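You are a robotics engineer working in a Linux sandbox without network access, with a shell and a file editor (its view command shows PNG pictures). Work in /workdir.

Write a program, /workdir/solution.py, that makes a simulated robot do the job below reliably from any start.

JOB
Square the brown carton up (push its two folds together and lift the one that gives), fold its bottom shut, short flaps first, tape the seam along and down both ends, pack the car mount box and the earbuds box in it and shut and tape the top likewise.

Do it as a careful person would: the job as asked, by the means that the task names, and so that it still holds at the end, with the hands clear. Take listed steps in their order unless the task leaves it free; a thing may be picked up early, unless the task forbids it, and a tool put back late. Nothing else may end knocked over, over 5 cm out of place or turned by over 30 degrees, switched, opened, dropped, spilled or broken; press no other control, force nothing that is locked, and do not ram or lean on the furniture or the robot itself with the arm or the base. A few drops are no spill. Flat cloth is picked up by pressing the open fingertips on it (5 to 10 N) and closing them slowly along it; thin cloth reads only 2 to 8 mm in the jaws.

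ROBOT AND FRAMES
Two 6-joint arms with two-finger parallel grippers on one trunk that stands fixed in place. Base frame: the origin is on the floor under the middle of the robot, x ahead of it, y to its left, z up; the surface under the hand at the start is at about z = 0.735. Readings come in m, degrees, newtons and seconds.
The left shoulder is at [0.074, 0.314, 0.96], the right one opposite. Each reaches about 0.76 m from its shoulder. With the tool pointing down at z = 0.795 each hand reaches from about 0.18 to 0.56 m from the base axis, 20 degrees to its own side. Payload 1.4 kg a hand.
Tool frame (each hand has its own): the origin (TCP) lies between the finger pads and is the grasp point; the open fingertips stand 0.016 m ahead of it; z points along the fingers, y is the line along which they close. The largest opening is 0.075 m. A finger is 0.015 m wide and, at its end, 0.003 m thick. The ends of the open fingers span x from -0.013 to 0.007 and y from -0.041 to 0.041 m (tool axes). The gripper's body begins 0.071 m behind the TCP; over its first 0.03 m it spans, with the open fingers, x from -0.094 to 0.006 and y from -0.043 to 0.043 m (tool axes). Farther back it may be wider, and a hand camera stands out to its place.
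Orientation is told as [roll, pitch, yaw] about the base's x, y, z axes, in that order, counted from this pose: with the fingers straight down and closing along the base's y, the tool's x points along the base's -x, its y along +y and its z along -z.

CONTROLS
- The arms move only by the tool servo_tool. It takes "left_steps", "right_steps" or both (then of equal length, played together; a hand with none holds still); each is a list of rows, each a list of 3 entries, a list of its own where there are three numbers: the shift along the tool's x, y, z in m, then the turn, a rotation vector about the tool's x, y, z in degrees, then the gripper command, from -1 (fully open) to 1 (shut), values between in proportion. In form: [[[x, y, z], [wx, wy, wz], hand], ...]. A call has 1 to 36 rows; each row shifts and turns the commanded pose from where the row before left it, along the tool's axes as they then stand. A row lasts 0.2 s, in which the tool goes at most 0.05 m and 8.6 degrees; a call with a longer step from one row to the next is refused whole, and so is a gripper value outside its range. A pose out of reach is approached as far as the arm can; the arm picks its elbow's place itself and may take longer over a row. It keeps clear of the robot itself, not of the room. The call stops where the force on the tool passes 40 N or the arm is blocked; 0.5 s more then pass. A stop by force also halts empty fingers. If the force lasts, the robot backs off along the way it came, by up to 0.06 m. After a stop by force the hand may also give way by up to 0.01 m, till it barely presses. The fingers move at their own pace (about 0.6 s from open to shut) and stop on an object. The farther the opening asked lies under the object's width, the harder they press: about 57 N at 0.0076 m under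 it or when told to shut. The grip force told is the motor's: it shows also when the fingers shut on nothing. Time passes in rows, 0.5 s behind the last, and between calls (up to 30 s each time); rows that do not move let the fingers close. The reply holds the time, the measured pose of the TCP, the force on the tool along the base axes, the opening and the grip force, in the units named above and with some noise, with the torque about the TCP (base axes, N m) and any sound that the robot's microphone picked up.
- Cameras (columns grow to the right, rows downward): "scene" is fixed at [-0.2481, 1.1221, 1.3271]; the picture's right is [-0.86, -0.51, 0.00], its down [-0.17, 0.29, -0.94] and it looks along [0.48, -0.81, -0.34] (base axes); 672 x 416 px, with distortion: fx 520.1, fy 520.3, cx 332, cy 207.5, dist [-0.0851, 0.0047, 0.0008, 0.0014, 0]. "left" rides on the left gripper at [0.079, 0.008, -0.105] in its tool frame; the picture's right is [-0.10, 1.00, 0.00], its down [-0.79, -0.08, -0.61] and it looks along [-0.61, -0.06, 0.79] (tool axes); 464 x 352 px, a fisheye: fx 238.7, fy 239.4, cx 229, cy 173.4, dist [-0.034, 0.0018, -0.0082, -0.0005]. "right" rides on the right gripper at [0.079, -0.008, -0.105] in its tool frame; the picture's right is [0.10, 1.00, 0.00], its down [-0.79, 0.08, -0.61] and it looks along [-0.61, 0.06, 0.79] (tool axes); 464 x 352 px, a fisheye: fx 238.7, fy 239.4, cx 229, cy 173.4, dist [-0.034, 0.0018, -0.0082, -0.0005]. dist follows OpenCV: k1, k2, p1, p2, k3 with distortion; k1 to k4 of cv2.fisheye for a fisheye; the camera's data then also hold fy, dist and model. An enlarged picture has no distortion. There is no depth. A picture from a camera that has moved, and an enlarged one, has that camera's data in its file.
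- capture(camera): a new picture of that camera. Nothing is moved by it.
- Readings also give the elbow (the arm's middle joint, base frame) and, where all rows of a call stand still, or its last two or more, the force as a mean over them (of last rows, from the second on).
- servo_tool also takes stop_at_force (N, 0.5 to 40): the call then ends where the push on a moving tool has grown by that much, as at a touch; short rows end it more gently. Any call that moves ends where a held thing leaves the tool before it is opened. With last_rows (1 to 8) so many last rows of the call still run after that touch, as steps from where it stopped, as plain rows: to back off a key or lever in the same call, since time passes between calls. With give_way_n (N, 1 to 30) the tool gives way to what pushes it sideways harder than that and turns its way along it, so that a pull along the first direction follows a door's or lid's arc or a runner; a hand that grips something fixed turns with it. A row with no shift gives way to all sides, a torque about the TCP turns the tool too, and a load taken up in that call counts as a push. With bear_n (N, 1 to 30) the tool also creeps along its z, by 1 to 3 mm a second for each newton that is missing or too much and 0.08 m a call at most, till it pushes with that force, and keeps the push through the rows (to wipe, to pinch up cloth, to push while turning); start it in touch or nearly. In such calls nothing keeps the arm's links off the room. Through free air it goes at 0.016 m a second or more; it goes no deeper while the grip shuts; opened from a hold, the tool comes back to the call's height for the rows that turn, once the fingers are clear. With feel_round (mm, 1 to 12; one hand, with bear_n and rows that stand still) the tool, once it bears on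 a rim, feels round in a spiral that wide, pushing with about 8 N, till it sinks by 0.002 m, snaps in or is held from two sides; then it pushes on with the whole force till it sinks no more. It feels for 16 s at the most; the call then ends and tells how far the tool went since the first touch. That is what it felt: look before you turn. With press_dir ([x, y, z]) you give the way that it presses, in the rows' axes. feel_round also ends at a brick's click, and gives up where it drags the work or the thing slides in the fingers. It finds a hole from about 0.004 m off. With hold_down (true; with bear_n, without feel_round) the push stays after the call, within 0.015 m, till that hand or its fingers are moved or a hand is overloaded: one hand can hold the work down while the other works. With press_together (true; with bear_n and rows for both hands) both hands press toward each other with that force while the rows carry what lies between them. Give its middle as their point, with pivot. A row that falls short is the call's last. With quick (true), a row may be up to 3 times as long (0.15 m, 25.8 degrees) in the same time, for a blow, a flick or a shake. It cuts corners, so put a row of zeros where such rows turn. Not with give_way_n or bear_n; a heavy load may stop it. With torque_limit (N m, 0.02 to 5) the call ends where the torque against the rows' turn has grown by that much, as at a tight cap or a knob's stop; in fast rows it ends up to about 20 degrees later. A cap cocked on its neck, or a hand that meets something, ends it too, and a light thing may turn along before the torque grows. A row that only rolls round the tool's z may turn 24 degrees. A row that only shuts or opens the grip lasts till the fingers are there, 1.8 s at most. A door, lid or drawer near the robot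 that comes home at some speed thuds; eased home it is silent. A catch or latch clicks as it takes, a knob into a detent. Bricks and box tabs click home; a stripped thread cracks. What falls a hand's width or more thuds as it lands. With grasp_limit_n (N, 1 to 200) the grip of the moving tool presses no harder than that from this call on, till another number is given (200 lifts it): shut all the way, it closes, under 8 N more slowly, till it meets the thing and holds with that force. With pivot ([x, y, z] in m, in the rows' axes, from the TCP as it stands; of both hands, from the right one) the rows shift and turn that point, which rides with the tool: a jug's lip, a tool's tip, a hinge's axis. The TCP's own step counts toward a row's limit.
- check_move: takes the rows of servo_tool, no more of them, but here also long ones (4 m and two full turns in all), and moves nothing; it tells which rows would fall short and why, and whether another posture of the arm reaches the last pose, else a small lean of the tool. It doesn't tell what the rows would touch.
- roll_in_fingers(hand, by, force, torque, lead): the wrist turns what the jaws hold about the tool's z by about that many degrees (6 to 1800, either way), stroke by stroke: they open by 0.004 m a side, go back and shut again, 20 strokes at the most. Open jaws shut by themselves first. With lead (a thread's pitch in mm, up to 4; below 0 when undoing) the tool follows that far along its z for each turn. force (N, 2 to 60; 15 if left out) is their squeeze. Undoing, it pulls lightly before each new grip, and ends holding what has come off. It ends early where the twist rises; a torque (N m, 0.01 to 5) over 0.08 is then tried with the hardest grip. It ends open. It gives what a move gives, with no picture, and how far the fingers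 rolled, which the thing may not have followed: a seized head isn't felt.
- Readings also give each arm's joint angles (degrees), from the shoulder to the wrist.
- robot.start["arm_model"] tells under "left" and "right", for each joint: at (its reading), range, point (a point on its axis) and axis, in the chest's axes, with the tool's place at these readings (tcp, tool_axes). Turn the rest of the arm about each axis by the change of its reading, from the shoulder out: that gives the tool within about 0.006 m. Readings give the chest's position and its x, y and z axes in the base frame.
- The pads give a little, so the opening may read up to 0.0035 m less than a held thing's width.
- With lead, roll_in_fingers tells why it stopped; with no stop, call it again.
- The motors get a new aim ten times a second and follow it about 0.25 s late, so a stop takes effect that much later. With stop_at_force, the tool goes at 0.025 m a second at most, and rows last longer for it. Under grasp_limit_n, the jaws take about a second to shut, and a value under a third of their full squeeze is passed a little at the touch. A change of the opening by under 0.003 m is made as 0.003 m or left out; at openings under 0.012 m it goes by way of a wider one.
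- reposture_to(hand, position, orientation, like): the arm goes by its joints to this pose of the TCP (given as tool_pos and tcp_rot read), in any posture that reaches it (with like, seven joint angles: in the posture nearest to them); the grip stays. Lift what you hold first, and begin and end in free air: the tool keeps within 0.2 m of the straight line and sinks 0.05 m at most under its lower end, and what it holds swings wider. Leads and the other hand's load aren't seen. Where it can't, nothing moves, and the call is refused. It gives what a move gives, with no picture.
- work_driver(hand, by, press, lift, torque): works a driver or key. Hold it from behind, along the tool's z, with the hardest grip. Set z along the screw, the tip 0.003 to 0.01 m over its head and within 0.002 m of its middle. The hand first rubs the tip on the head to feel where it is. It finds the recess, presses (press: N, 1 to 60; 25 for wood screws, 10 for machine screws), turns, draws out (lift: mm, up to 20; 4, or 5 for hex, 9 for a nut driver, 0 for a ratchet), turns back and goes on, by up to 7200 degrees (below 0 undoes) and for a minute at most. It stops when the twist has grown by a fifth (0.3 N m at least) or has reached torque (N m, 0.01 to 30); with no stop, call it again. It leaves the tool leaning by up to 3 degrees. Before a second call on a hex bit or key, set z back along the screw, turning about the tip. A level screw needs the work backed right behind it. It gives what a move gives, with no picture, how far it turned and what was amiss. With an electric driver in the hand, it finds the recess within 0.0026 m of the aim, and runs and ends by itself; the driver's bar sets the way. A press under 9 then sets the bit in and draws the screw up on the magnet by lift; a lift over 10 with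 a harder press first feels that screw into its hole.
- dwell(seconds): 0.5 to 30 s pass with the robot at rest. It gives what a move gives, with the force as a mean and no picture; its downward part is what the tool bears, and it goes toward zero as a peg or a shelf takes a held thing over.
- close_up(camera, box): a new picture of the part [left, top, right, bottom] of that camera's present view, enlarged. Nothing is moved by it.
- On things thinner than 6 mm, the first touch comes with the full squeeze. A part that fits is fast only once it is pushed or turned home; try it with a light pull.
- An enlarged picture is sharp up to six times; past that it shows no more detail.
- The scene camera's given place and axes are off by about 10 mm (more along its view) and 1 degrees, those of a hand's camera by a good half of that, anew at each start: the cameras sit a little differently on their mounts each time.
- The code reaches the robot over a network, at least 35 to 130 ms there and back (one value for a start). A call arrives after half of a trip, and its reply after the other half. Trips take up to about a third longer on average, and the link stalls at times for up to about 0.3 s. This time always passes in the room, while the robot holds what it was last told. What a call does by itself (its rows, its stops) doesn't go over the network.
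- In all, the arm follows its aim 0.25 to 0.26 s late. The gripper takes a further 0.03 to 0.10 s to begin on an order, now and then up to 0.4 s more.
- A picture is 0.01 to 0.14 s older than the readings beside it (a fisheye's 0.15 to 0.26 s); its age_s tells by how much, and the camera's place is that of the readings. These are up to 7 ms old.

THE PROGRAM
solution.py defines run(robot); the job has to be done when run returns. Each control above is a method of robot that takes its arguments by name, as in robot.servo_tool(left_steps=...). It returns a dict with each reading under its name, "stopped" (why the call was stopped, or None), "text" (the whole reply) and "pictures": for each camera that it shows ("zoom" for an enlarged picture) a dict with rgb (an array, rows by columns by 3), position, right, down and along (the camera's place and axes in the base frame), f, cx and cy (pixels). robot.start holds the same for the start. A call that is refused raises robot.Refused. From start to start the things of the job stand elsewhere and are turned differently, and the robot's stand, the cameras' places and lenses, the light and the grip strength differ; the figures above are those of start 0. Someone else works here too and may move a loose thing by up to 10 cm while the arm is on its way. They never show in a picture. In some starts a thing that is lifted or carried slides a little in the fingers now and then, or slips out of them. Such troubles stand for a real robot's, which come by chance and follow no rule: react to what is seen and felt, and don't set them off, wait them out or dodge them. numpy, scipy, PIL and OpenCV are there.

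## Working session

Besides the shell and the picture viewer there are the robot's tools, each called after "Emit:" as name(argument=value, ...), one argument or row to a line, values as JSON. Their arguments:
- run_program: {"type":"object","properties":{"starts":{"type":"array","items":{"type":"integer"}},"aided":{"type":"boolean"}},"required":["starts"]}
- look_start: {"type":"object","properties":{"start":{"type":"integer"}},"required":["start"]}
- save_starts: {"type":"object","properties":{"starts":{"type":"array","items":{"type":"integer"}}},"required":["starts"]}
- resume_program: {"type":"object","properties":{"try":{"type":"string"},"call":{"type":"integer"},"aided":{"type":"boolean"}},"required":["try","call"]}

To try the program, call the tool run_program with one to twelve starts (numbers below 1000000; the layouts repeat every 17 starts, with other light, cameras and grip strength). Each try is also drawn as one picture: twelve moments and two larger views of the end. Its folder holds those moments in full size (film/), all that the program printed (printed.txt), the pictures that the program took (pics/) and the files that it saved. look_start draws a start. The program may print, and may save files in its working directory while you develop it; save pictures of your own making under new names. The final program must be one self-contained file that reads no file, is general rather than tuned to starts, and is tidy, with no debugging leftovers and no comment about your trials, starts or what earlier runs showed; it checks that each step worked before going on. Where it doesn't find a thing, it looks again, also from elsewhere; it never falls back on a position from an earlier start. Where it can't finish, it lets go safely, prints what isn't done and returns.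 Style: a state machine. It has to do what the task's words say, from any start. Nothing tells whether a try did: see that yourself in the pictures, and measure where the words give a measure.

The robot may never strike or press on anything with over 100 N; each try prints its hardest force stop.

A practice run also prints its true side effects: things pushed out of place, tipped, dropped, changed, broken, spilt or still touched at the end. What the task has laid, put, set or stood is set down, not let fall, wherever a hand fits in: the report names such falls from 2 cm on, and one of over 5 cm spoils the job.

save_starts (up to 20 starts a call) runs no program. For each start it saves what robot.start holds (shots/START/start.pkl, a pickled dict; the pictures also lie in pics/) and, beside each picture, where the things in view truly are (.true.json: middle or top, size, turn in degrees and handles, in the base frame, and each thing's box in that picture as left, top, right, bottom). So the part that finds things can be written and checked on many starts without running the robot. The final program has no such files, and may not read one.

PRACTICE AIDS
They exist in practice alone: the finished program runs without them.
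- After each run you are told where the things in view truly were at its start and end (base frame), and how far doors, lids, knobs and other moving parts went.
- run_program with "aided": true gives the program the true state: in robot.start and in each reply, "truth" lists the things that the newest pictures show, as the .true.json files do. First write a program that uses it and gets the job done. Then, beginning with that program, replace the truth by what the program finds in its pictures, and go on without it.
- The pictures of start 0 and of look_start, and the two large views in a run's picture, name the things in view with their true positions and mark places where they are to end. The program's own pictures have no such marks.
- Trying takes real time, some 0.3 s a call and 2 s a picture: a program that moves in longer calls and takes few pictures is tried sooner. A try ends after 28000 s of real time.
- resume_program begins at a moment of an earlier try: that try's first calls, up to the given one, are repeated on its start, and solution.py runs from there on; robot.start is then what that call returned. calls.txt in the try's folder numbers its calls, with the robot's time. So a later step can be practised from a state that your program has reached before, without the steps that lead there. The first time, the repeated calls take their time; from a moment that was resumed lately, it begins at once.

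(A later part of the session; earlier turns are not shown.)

```bash
cd /workdir && ls && wc -l p/*.py
```

```text
__pycache__
brief.sh
mk.sh
mock
mont.py
p
p_082
p_089
pics
runs
shots
show.sh
solution.py
split.sh
src
st.sh
start0
tr.sh
v
   73 p/00_base.py
  264 p/10_arm.py
  323 p/20_see.py
  179 p/30_eyes.py
   49 p/35_carton.py
  830 p/40_job.py
   91 p/dev.py
 1809 total
```

```bash
cd /workdir && cat p/40_job.py
```

```text
# ---------------------------------------------------------------- the job

REST = (0, 5, 100, 70, 90, 0)
SURVEY = (((0, 5, 100, 70, 90, 0), (12, 15, 95, 39, 66, -70)),
          ((-15, -5, 141, 24, 53, -23), (37, -1, 106, 53, 109, 30)),
          ((2, 18, 93, 53, 44, -29), (7, -7, 141, 15, 52, -26)),
          ((14, 39, 50, 71, 45, 58), (-3, -7, 127, 62, 55, -91)),
          ((26, -5, 131, 22, 74, 22), (-10, 35, 89, 69, 49, 17)),
          ((35, -12, 123, 43, 61, -47), (0, 5, 100, 70, 90, 0)))
NEAR, FAR = (.12, .12, 40), (.2, .26, 90)       # how far from its last place a thing is looked for
MIDDLE = vec(.425, 0, -90)      # where the standing carton is worked on
CAMERA = vec(.079, 0, -.105)
GUN = 'tape gun'
GUN_REST = vec(.39, -.44, 55)       # here the right hand can take the gun either way round
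ROLLER, ROLLER_RADIUS = vec(.2235, -.034, 0), .012
WIDTHS = {GUN: .023, 'car mount box': .054, 'earbuds box': .054}      # as the jaws read them
GRIP_DEPTH = .026
# For packing: how far behind its middle a box is gripped, the hand's pitch, and the box's offset in the carton.
PACKING = {'car mount box': (.03, 6, -.008), 'earbuds box': (.02, 0, -.01)}

# The pose of a held thing's own axes in the tool's.
Held = namedtuple('Held', 'name at axes')


class Job:
    """The state machine. Each state does one step, checks it, and names the state to come."""

    def __init__(self, robot):
        self.body = Body(robot)
        self.eyes = Eyes(self.body)
        self.left, self.right = self.arms = self.body.arms
        self.board = self.bench = self.carton = self.gun_home = None
        self.places = {}        # (x, y, yaw) of the boxes and the gun
        self.held = {arm: None for arm in self.arms}
        self.packed, self.ends_taped = [], 0

    # ------------------------------------------------------------ looking

    def viewpoint(self, arm, target, azimuth, slope):
        """The pose with the camera on the target that looks most nearly this way and is easy to reach."""
        for swing, dip, distance in itertools.product((0, 15, -15, -30), (0, -8, 8, -16), (.38, .33, .44)):
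            way = heading(-arm.side * (azimuth + swing)) * cos(slope + dip) - UP * sin(slope + dip)
            view = Goal(target - way * distance, rpy(0, slope + dip - 72, atan2(way[1], way[0])), OPEN, at=CAMERA)
            if arm.ease(view) > 8 and view.p[1] * arm.side > .15:
                return view
        return arm.posture(REST, OPEN)

    def look(self, target, azimuth, slope=48, arms=None):
        arms = arms or self.arms
        self.body.fly({arm: self.viewpoint(arm, target, azimuth, slope) for arm in arms})
        self.views = [self.eyes.take(arm) for arm in arms]

    def find_carton(self, *stances, arms=None):
        """Looks for the carton as it was last known, or as one of the stances given; first near
        its place, then from other sides and all over the table."""
        stances, best = stances or [self.carton], (0, None)
        for azimuth, spans in ((60, NEAR), (80, NEAR), (40, FAR), (70, FAR)):
            self.look(stances[0].centre + UP * .02, azimuth, arms=arms)
            best = max(best, self.match(stances, spans), key=lambda found: found[0])
            if best[0] > .55:
                self.carton = best[1]
                return self.carton
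        raise Trouble('the carton is not seen as it should stand')

    def match(self, stances, spans):
        """The share of the edges shown for the stance that suits the last views best, and that stance."""
        found = []
        for stance in stances:
            x, quality = self.eyes.locate(self.views, lambda *x: Carton(*x, *stance[4:]).blocks(), stance[:4],
                                          [.01 if stance.shear < 5 else 8], spans)
            found.append((quality, Carton(*x, *stance[4:])))
            if quality > .8:
                break
        return max(found, key=lambda match: match[0])

    def on_carton(self, middle, spans):
        """What the last views show of a patch, given from the carton's top toward the left, away and up."""
        carton = self.carton
        points = carton.top + grid(middle, spans, [.005] * 3) @ vec(carton.left, carton.away, UP)
        return visible(self.views, points, carton.blocks())

    def taped(self, along, up, spans):
        """Whether a patch in line with the seam is redder than the card beside it."""
        strip, *bare = (self.on_carton((along, across, up), spans) @ (2, 1, 0) for across in (0, -.05, .05))
        bare = np.concatenate(bare)
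        return len(strip) > 0 and len(bare) > 0 and np.mean(strip > np.median(bare) + .035) > .85

    def strip_shows(self):
        """Whether tape is seen down the right end and along the seam to beyond its middle."""
        seam = self.taped(-.04, CARD, (.06, .01, 0))
        for azimuth in (85, 70, 50):
            self.look(self.carton.top, azimuth, 34, [self.right])
            seam = seam or self.taped(-.04, CARD, (.06, .01, 0))
            if seam and self.taped(-HALF_LENGTH - .002, -.022, (0, .01, .01)):
                return True
        return False

    def holds(self, name):
        """Looks down into the open carton: whether this box lies there, on top of those packed before."""
        carton, arm = self.carton, self.left
        self.body.fly({arm: Goal(level(carton.top + carton.left * .02) + UP * .96, carton.leaning(arm, 0, 20), OPEN)})
        return self.eyes.locate_box([self.eyes.take(arm)], BOXES[name], self.load_top(), carton.top, (.08, .08))[1] > .48

    def load_top(self):
        return BOARD_TOP + CARD + sum(BOXES[name].size[2] for name in self.packed)

    def floor(self, points):
        """The height of the board or the table under each point; nan off the table."""
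        x, y, _ = ((np.atleast_2d(points) - vec(*self.board[:2], 0)) @ turn(UP * self.board[2])).T
        table = np.where((abs(x - .15) < .41) & (abs(y) < .58), BOARD_TOP - .006, np.nan)
        return np.where((abs(x) < .23) & (abs(y) < .49), BOARD_TOP, table)

    def origin(self, name, place):
        """The middle of a box's foot, or of the gun's handle."""
        floor = np.nan_to_num(self.floor(vec(*place[:2], 0))[0], nan=BOARD_TOP)
        return vec(*place[:2], BOARD_TOP + .029 if name == GUN else floor)

    def spot(self, name, views, guess, spans):
        """The place of a box or the gun in these views, or None."""
        height = self.origin(name, guess)[2]
        if name in BOXES:
            place, quality = self.eyes.locate_box(views, BOXES[name], height, guess, spans)
        else:
            place, quality = self.eyes.locate(views, lambda x, y, yaw, z: gun_blocks(vec(x, y, z), turn(UP * yaw)),
                                              (*guess, height), [.008], spans)
        return vec(*place[:2], wrap(place[2])) if quality > .48 else None

    def search(self, arm, name):
        """Looks for a box or the gun all over this arm's side of the table."""
        views = []
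        for q in (REST, (-35, 0, 110, 55, 90, 0), (35, 0, 110, 55, 90, 0), (0, -15, 130, 25, 90, 0)):
            self.body.fly({arm: arm.posture(q, OPEN)})
            views.append(self.eyes.take(arm))
            place = self.spot(name, views, (.42, .3 * arm.side, 0), (.26, .4, 175))
            if place is not None:
                return place
        raise Trouble(f'the {name} is not found')

    # ------------------------------------------------------------ picking and placing

    def approach(self, arm, name, holds, aside):
        """Comes down over a thing, this far aside, and looks at it on the way. Gives the easiest
        of holds(place), or None if the thing is not where it was."""
        def easiest():
            now = arm.pose()[1]
            return max(holds(self.places[name]), key=lambda goal: arm.ease(goal, backed(goal, .11))
                       + 6 * (norm(rotvec(goal.R @ now.T)) < 45))

        if self.places[name] is None:
            self.places[name] = self.search(arm, name)
        for height in (.11, .07, .038):
            place, hold = self.places[name], easiest()
            self.body.move({arm: backed(hold._replace(p=hold.p + hold.R[:, 0] * aside), height)}, .25, height == .11)
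            seen = self.places[name] = self.spot(name, [self.eyes.take(arm)], place, NEAR)
            if seen is None or norm((seen - place)[:2]) > .018 or abs(wrap(seen[2] - place[2])) > 12:
                self.body.move({arm: backed(hold, .11)})
                return None
        return easiest()

    def pick(self, arm, name, holds):
        hold = next(filter(None, (self.approach(arm, name, holds, aside) for aside in (0, 0, .02, -.02))), None)
        if hold is None:
            raise Trouble(f'the {name} does not stay where it is seen')
        self.body.reach({arm: [backed(hold, .032), hold]}, .06)
        self.body.grip(arm, SHUT, 6, grasp_limit_n=200 if name == GUN else 30)
        if abs(arm.opening - WIDTHS[name]) > .007:
            self.body.grip(arm, OPEN, grasp_limit_n=200)
            self.body.move({arm: backed(hold, .11)})
            raise Trouble(f'the {name} was missed')
        (p, R), place = arm.pose(ZERO), self.places[name]
        way = heading(place[2])
        axes = frame(UP - R[:, 1] * R[2, 1], x=way - R[:, 1] * (R[:, 1] @ way))
        self.held[arm] = Held(name, R.T @ (self.origin(name, place) - p) * vec(1, 0, 1), R.T @ axes)
        self.weigh(arm)

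    def has_slid(self, arm):
        """Looks whether a box has slid in the fingers, and if so notes how it is held now."""
        held = self.held[arm]
        if held.name not in BOXES:
            return False
        view, (p, R), plane = self.eyes.take(arm), arm.pose(ZERO), frame(Y, x=X)
        (a, b, angle), quality = find_print(view, BOXES[held.name], grid(ZERO, (.04, .04, 48), (.004, .004, 8)),
                                            p + R @ held.at, R @ plane, R @ held.axes)
        if quality < .48 or np.hypot(a, b) < .007 and abs(angle) < 6:
            return False
        self.held[arm] = Held(held.name, held.at + plane @ (a, b, 0), turn(Y * angle) @ held.axes)
        return True

    def weigh(self, arm):
        held = self.held[arm]
        arm.weight = 0
        if held:
            arm.weight, centre = (4.1, vec(.12, .01, 0)) if held.name == GUN else (BOXES[held.name].weight, ZERO)
            arm.weight_at = held.at + held.axes @ centre

    def carried(self, arm, p, axes, push=ZERO, at=ZERO):
        """The goal that brings the point `at` of the held thing to p, and its axes to `axes`."""
        held = self.held[arm]
        return Goal(p, axes @ held.axes.T, SHUT, push, held.at + held.axes @ at)

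    def resting(self, arm, place):
        return self.carried(arm, self.origin(self.held[arm].name, place), turn(UP * place[2]))

    def let_go(self, arm, goal):
        """Lowers what is held the last bit, till it stands, and opens the hand."""
        self.body.move({arm: raised(goal, .02)}, .1)
        self.body.move({arm: goal}, .04)
        self.held[arm] = None
        self.weigh(arm)
        self.body.move({arm: goal._replace(push=-UP * 1.5)}, .04)
        self.body.grip(arm, OPEN, grasp_limit_n=200)

    def put(self, arm, place):
        self.body.move({arm: backed(self.resting(arm, place), .07)}, .15)
        self.has_slid(arm)
        name, goal = self.held[arm].name, self.resting(arm, place)
        self.let_go(arm, goal)
        self.places[name] = np.array(place)
        self.body.move({arm: backed(goal, .11)._replace(grip=OPEN)})

    def shift(self, arm, place):
        """Moves what was just picked to another place on the table."""
        p, R = arm.pose()
        self.body.move({arm: [Goal(p + UP * .02, R), backed(Goal(p + UP * .02, R), .06)]})
        self.put(arm, place)

    def box_holds(self, name, place, back, pitch):
        p = self.origin(name, place) + UP * (BOXES[name].size[2] - GRIP_DEPTH)
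        return [Goal(p - heading(yaw) * back, rpy(0, pitch, yaw), OPEN) for yaw in (place[2], place[2] + 180)]

    def gun_holds(self, place, nose, leans):
        """Grips of the handle with the gun's nose toward the tool's x (1) or away from it (-1)."""
        axes = turn(UP * place[2])
        p = self.origin(GUN, place) + axes @ vec(.03, 0, 0)
        return [Goal(p, axes @ np.diag([nose, -nose, -1]) @ turn(Y * lean * nose), OPEN, at=ZERO) for lean in leans]

    def pick_gun(self, nose, leans):
        self.pick(self.right, GUN, lambda place: self.gun_holds(place, nose, leans))

    def rest(self, *arms):
        self.body.fly({arm: arm.posture(REST) for arm in arms})

    # ------------------------------------------------------------ states: making room

    def survey(self):
        views = []
        for pair in SURVEY:
            self.body.fly({arm: arm.posture(q, OPEN) for arm, q in zip(self.arms, pair)})
            views += [self.eyes.take(arm) for arm in self.arms]
        flat, self.board, quality = self.eyes.calibrate(views)
        if quality < .5:
            raise Trouble('the flat carton and the board are not seen clearly')
        self.carton = Carton(*flat, 2.0, False, UNFOLDED, UNFOLDED)
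        self.right.wall = self.board[1] - .6
        self.bench = vec(.435, np.clip(self.board[1], -.135, -.085) + .11, 0)
        for name in BOXES:
            self.places[name] = self.spot(name, views[0::2], (.42, .17, 0), (.25, .3, 175))
        self.places[GUN] = self.spot(GUN, views[1::2], (.38, -.56, 10), (.2, .27, 60))
        return 'make_room'

    def outline(self, name, place, margin):
        corners = grid(ZERO, np.r_[BOXES[name].size[:2] / 2 + margin, 0], np.r_[BOXES[name].size[:2] / 2 + margin, 1])
        return moved(corners, np.array([place]))[0]

    def in_the_way(self, name, place, margin=0):
        x, y, _ = (self.outline(name, place, margin) - self.bench).T
        return ((abs(x) < .16) & (y < .2)).any()

    def box_ease(self, name, place, back, pitch):
        return max(self.left.ease(hold, backed(hold, .11)) for hold in self.box_holds(name, place, back, pitch))

    def packable(self, name, place):
        return self.box_ease(name, place, *PACKING[name][:2])

    def parking_place(self, name):
        """The nearest level, free place out of the way from which a box can be packed, and the hand's
        pitch for taking it there."""
        now = self.places[name]
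        pitches = {pitch: self.box_ease(name, now, 0, pitch) for pitch in (15, 0, -12, -24, -36)}
        wanted = min(8, max(pitches.values()))
        for place in sorted(grid((.4, .27, 15), (.2, .21, 75), (.02, .01, 30)), key=lambda place: norm((place - now)[:2])):
            if (np.ptp(self.floor(self.outline(name, place, .008))) == 0 and not self.in_the_way(name, place, .01)
                    and all(norm((place - self.places[other])[:2]) > .125 for other in {*BOXES} - {name, *self.packed})
                    and self.packable(name, place) > 8):
                ease, pitch = max((min(ease, self.box_ease(name, place, 0, pitch)), pitch) for pitch, ease in pitches.items())
< truncated lines 288-540 >
        self.rest(self.right)
        return 'tape'

    def holding(self, lift, force, opening):
        """The left hand's open fingers on the two long flaps."""
        carton = self.carton
        return Goal(carton.top + carton.left * .05 + UP * (.004 + lift), carton.leaning(self.left, 38), gap(opening),
                    -UP * force)

    def tape(self):
        """Runs a strip up the right end and along the seam, while the left hand holds the flaps down."""
        carton, (left, right) = self.aligned(), self.arms
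        self.body.fly({left: backed(self.holding(.06, 0, .07), .04)})
        self.body.move({left: [self.holding(.05, 0, .07), self.holding(.03, 0, .07), self.holding(.015, 6, .06),
                               self.holding(0, 15, .045)]}, .07)
        if left.pose()[0][2] > carton.top[2] + .016:
            raise Trouble('the long flaps do not lie down')
        self.find_carton(carton._replace(near=FOLDED), arms=[right])
        self.rest(right)
        self.pick_gun(1, [25])
        self.body.move({right: raised(self.resting(right, self.places[GUN]), .1)})
        self.run_strip()
        self.lay_gun_down()
        self.find_carton(self.carton, self.carton._replace(near=SPRUNG))
        if not self.strip_shows():
            raise Trouble('the tape has not stuck')
        self.ends_taped += 1
        if self.ends_taped % 2:
            return 'spin'
        return 'return_gun' if self.packed else 'turn_over'

    def gun_upright(self, p, lean, push=ZERO):
        """The goal with the roller at p; the lean is the handle's, toward the left."""
        u = self.carton.left
        return self.carried(self.right, p, frame(cross(UP, u), x=-UP * cos(lean) - u * sin(lean)), push, ROLLER)

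    def gun_aloft(self):
        return self.gun_upright(vec(.44, -.27, .93), -45)

    def run_strip(self):
        left, right = self.arms
        carton, r = self.carton, ROLLER_RADIUS
        corner = carton.top + UP * CARD / 2 - carton.left * HALF_LENGTH
        axes, fix = np.stack([carton.left, UP, carton.away], 1), vec(0, 0, 0)

        def roll(along, up, lean, press=(0, 0), speed=.06, slack=.03):
            """One move of the roller, counted from the corner. What it is off by, where it does not
            press, is taken out in the next. Gives where it has got to."""
            aim, free = vec(along, up, 0), vec(*press, 0) == 0
            goal = self.gun_upright(corner + axes @ (aim + fix * free), lean, axes[:, :2] @ press)
            self.body.move({right: goal}, speed)
            reached = (right.pose(goal.at)[0] - corner) @ axes
            fix[:] = np.clip(fix + .6 * (aim - reached), -.025, .025) * free
            if norm(aim - reached) > slack:
                raise Trouble('the roller has left its way')
            return reached

        self.body.fly({right: self.gun_aloft()})
        roll(-.05, -.045, -42, speed=.15)
        roll(-.025, -.048, -42)
        self.body.sounds = ''
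        for up in (-.048, -.031, -.015, -.002):
            roll(-r, up, -42, (4.5, 0), slack=.05)
        if not any(roll(-.008, r + .004, -38, (1, 0))[1] > r - .002 for _ in range(4)):
            raise Trouble('the roller does not get over the edge')
        if not any(roll(.008, r + .002, -27)[0] > .004 for _ in range(4)):
            raise Trouble('the roller does not get over the edge')
        roll(.016, r, -20, (0, -3))
        for along in (.04, .068, .095):
            roll(along, r, -15, (0, -6))
        self.body.move({left: [self.holding(0, 0, .045), self.holding(.06, 0, .045)]}, .1)
        self.body.fly({left: left.posture((-20, 5, 100, 70, 90, 0))})
        for along in (.13, .17, .2, .22):
            roll(along, r, -15, (0, -6.5))
        unrolled = 'rip' in self.body.sounds
        roll(.222, r, -20, (0, -1))
        for along, up, lean in ((.25, r, -30), (.275, .016, -38), (.3, .028, -46), (.325, .028, -48), (.345, .01, -52)):
            if unrolled and 'snap' not in self.body.sounds:
                roll(along, up, lean, (0, -1), slack=.08)
        self.body.move({right: [self.gun_upright(corner + axes @ (along, .08, 0), -35) for along in (.27, 0)]}, .2)
        self.body.move({right: self.gun_aloft()}, .2)

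    def lay_gun_down(self):
        self.body.fly({self.right: raised(self.resting(self.right, GUN_REST), .1)})
        self.put(self.right, GUN_REST)
        self.rest(self.right)

    def spin(self):
        """Turns the carton end for end."""
        self.bring_round(MIDDLE + (0, 0, 180))
        self.carton = self.carton._replace(yaw=self.carton.yaw - 180)
        return 'tape'

    def aligned(self, place=MIDDLE):
        """The standing carton, brought back to this place if it has strayed."""
        if (abs(place - self.carton[:3]) > (.038, .068, 14)).any():
            self.bring_round(place)
        return self.carton

    def bring_round(self, place):
        """Turns the carton bit by bit, and shifts it as it turns, till it has this x, y and yaw."""
        for _ in range(9):
            x, y, to_go = place - self.carton[:3]
            if abs(x) < .028 and abs(y) < .05 and abs(to_go) < 7:
                return
            self.twist(np.clip(to_go, -62, 62) if abs(to_go) >= 7 else -40, vec(x, y, 0))
        raise Trouble('the carton does not turn round')

    def twist(self, angle, shift):
        """Two fingertips on opposite walls turn the standing carton, and shift it as far as that allows."""
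        carton, sense = self.carton, np.sign(angle)
        pegs = []
        for k in range(4):
            out = turn(UP * 90 * k) @ carton.away
            depth, lever = (HALF_LENGTH, .04) if k % 2 else (HALF_WIDTH, .07)
            spot = out * depth + cross(UP, out) * sense * lever + UP * FLAP * (carton.near[k] < 20)
            pegs.append(((atan2(spot[1], spot[0] * sense) - 25) % 360, lever, out, spot))
        ahead, lever, out, spot = min(pegs, key=lambda peg: peg[0])     # so that the arms stay side by side
        angle = sense * min(abs(angle), 137 - ahead)
        middles, most = [carton.top], abs(angle) * lever * .0012
        for share in np.linspace(0, 1, 9)[1:]:
            way = turn(UP * angle * share) @ out
            middles.append(middles[-1] + way * np.clip(way @ (carton.top + shift - middles[-1]), -most, most))

        def peg(arm, k, off=0):
            turned = turn(UP * angle * k / 8) * arm.side
            return arm.against(middles[k] + turned @ (spot + out * off), turned @ out, 0 if off else 1)

        self.body.fly({arm: raised(peg(arm, 0, .018), .055) for arm in self.arms})
        self.body.reach({arm: peg(arm, 0, .018) for arm in self.arms})
        self.body.move({arm: [peg(arm, k) for k in range(9)] for arm in self.arms}, .06)
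        self.body.move({arm: [peg(arm, 8, .018), raised(peg(arm, 8, .018), .055)] for arm in self.arms})
        self.find_carton(Carton(*middles[-1][:2], carton.yaw + angle, *carton[3:]))

    # ------------------------------------------------------------ states: turning over and packing

    def turn_over(self):
        """Two fingertips on the end walls make an axle, on which the carton swings onto its side.
        They only hold there with the hands nearly level."""
        carton = self.aligned()
        lying = Carton(self.bench[0] + .025, .02, -90, 90, False, FOLDED, UNFOLDED)
        axle = carton.centre - carton.away * .046 + UP * .002

        def clamp(arm, slant, p, stance, force=7, off=.004):
            inward = -stance.left * arm.side
            axes = frame(inward * cos(slant) + stance.away * sin(slant) - UP * .2, x=stance.away - UP * .5)
            return Goal(p - inward * (HALF_LENGTH + off), axes, SHUT, inward * force)

        def rolled(tilt, lift=0):
            return vec(lying.x - .127, lying.y, BOARD_TOP + lift) + turn(Y * tilt) @ vec(-.125, 0, .129), lying

        def go(*stages, speed=.04):
            self.body.move({arm: [clamp(arm, slants[arm], *stage) for stage in stages] for arm in self.arms}, speed)

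        slants = {arm: max(range(14, 34, 3), key=lambda slant: arm.ease(
            clamp(arm, slant, axle, carton, 0, .025), clamp(arm, slant, *rolled(60)))) for arm in self.arms}
        self.body.fly({arm: clamp(arm, slants[arm], axle + UP * .1, carton, 0, .03) for arm in self.arms})
        self.body.reach({arm: clamp(arm, slants[arm], axle, carton, 0, .025) for arm in self.arms})
        go((axle, carton, 0), (axle, carton), (axle + vec(.02, 0, .035), carton), (axle + vec(.025, 0, .06), carton))
        go(rolled(60, .01), rolled(70), rolled(80, -.002), rolled(90, -.005), (*rolled(90, -.005), 0))
        go((*rolled(90), 0, .025), (*rolled(90, .12), 0, .035), speed=.15)
        if self.find_carton(lying, carton).standing:
            raise Trouble('the carton did not tip over')
        return 'tip_up'

    def pack(self):
        """Sets the next box down across the middle of the carton, clear of the short flaps' swing."""
        arm, name = self.left, list(BOXES)[len(self.packed)]
        carton, (back, pitch, offset) = self.aligned(MIDDLE + (-.015, .035, 0)), PACKING[name]
        self.rest(*self.arms)
        self.pick(arm, name, lambda place: self.box_holds(name, place, back, pitch))
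        floor, (p, R) = self.load_top(), arm.pose()

        def inside(foot, tilt):
            return self.carried(arm, level(carton.centre + carton.away * offset) + UP * foot,
                                turn(-carton.left * tilt) @ frame(UP, x=carton.away * -np.sign(self.held[arm].axes[0, 0])))

        def check():
            if self.has_slid(arm):
                raise Trouble(f'the {name} has slid in the fingers')

        self.body.move({arm: Goal(p + UP * .1, R)})
        self.body.fly({arm: inside(.97, 16 + pitch)._replace(p=vec(.36, .25, .97))})
        check()
        if norm(self.find_carton(arms=[self.right]).top - carton.top) > .02:
            raise Trouble('the carton has been moved')
        self.body.reach({arm: inside(.97, 16 + pitch)})
        check()
        self.body.reach({arm: inside(.89, 7 + pitch)}, .1)
        self.body.reach({arm: inside(floor + .035, 1)}, .1)
        self.let_go(arm, inside(floor, 0))
        self.body.move({arm: [Goal(level(carton.centre - carton.away * .034) + UP * height, rpy(0, -tilt, carton.yaw + 90), gap(.07))
                              for height, tilt in ((.86, 0), (.96, 14))]})
        self.places[name] = None
        self.find_carton()
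        if not self.holds(name):
            raise Trouble(f'the {name} is not in the carton')
        return self.after_packing(name)

    def after_packing(self, name):
        self.packed.append(name)
        self.rest(self.left)
        return 'pack' if len(self.packed) < len(BOXES) else 'fold_short_flaps'

    def return_gun(self):
        self.rest(*self.arms)
        self.pick_gun(-1, [max((10, 20, 30, 40), key=lambda lean: min(
            self.right.ease(*self.gun_holds(place, -1, [lean])) for place in (self.gun_home, self.places[GUN])))])
        self.shift(self.right, self.gun_home)
        self.rest(self.right)
        return None

    # ------------------------------------------------------------ the machine

    def clear_hands(self):
        """Takes the hands clear and puts down what they hold."""
        for arm in self.arms:
            if self.held[arm] and arm.opening < WIDTHS[self.held[arm].name] - .01:
                self.places[self.held[arm].name] = self.held[arm] = None
                self.weigh(arm)
            here = Goal(*arm.pose())
            self.body.move({arm: here._replace(grip=SHUT if self.held[arm] else min(arm.grip, gap(.012)))}, .05)
            clear = raised(here, max(0, min(.12, .97 - here.p[2])))
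            self.body.move({arm: max(clear, backed(raised(here, .04), .04), key=lambda goal: min(arm.ease(goal), 0))}, .1)
        for arm in self.arms:
            if self.held[arm]:
                name = self.held[arm].name
                place = GUN_REST if name == GUN else self.places[name]
                self.body.fly({arm: raised(self.resting(arm, place), .2 if name in BOXES else .1)})
                self.put(arm, place)
        self.body.fly({arm: arm.posture(REST, OPEN) for arm in self.arms})

    def make_safe(self):
        for _ in range(3):
            if not isinstance(self.attempt(self.clear_hands), Trouble):
                return

    def take_stock(self, state):
        """Looks how things stand after a step has failed, and names the state that suits that."""
        known = self.carton
        if state in ('survey', 'make_room', 'turn_gun', 'return_gun'):
            return state
        if state in ('place_flat', 'square', 'ease_creases', 'tip_up') and not self.ends_taped:
            lying = known._replace(standing=False)
            carton = self.find_carton(known, *[lying._replace(shear=shear) for shear in (2, 60, 90)],
                                      known._replace(standing=True, shear=90))
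            return ('fold_short_flaps' if carton.standing else 'place_flat' if carton.shear < 25 else
                    'ease_creases' if carton.shear < 85 else 'tip_up')
        if state in ('turn_over', 'tip_up'):
            carton = self.find_carton(known, *[Carton(*known[:4], *stance) for stance in (
                (True, FOLDED, UNFOLDED), (False, FOLDED, UNFOLDED), (True, UNFOLDED, FOLDED))])
            return 'tip_up' if not carton.standing else 'turn_over' if carton.near == FOLDED else 'pack'
        if state == 'fold_long_flaps':
            return state if max(self.find_long_flaps()) > 20 else 'fold_short_flaps'
        self.find_carton()
        if state == 'pack':
            name = list(BOXES)[len(self.packed)]
            return self.after_packing(name) if self.places[name] is None and self.holds(name) else 'make_room'
        return state

    def attempt(self, step, *arguments):
        """What a step gives, or the trouble that it ran into."""
        try:
            return step(*arguments)
        except (Trouble, self.body.robot.Refused) as trouble:
            return Trouble(str(trouble))

    def run(self, state='survey'):
        failures = Counter()
        while state:
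            outcome = self.attempt(getattr(self, state))
            while isinstance(outcome, Trouble):
                print(f'{state}: {outcome}')
                failures[state, self.ends_taped] += 1
                self.make_safe()
                if failures[state, self.ends_taped] > 3:
                    return self.give_up(state)
                outcome = self.attempt(self.take_stock, state)
            state = outcome

    def give_up(self, state):
        if self.gun_home is not None and state != 'return_gun':
            if isinstance(self.attempt(self.return_gun), Trouble):
                self.make_safe()
        print(f'Not done: stuck at "{state}", with {self.ends_taped} of 4 seam ends taped and '
              f'{len(self.packed)} of {len(BOXES)} boxes packed.')


def run(robot):
    Job(robot).run()
```

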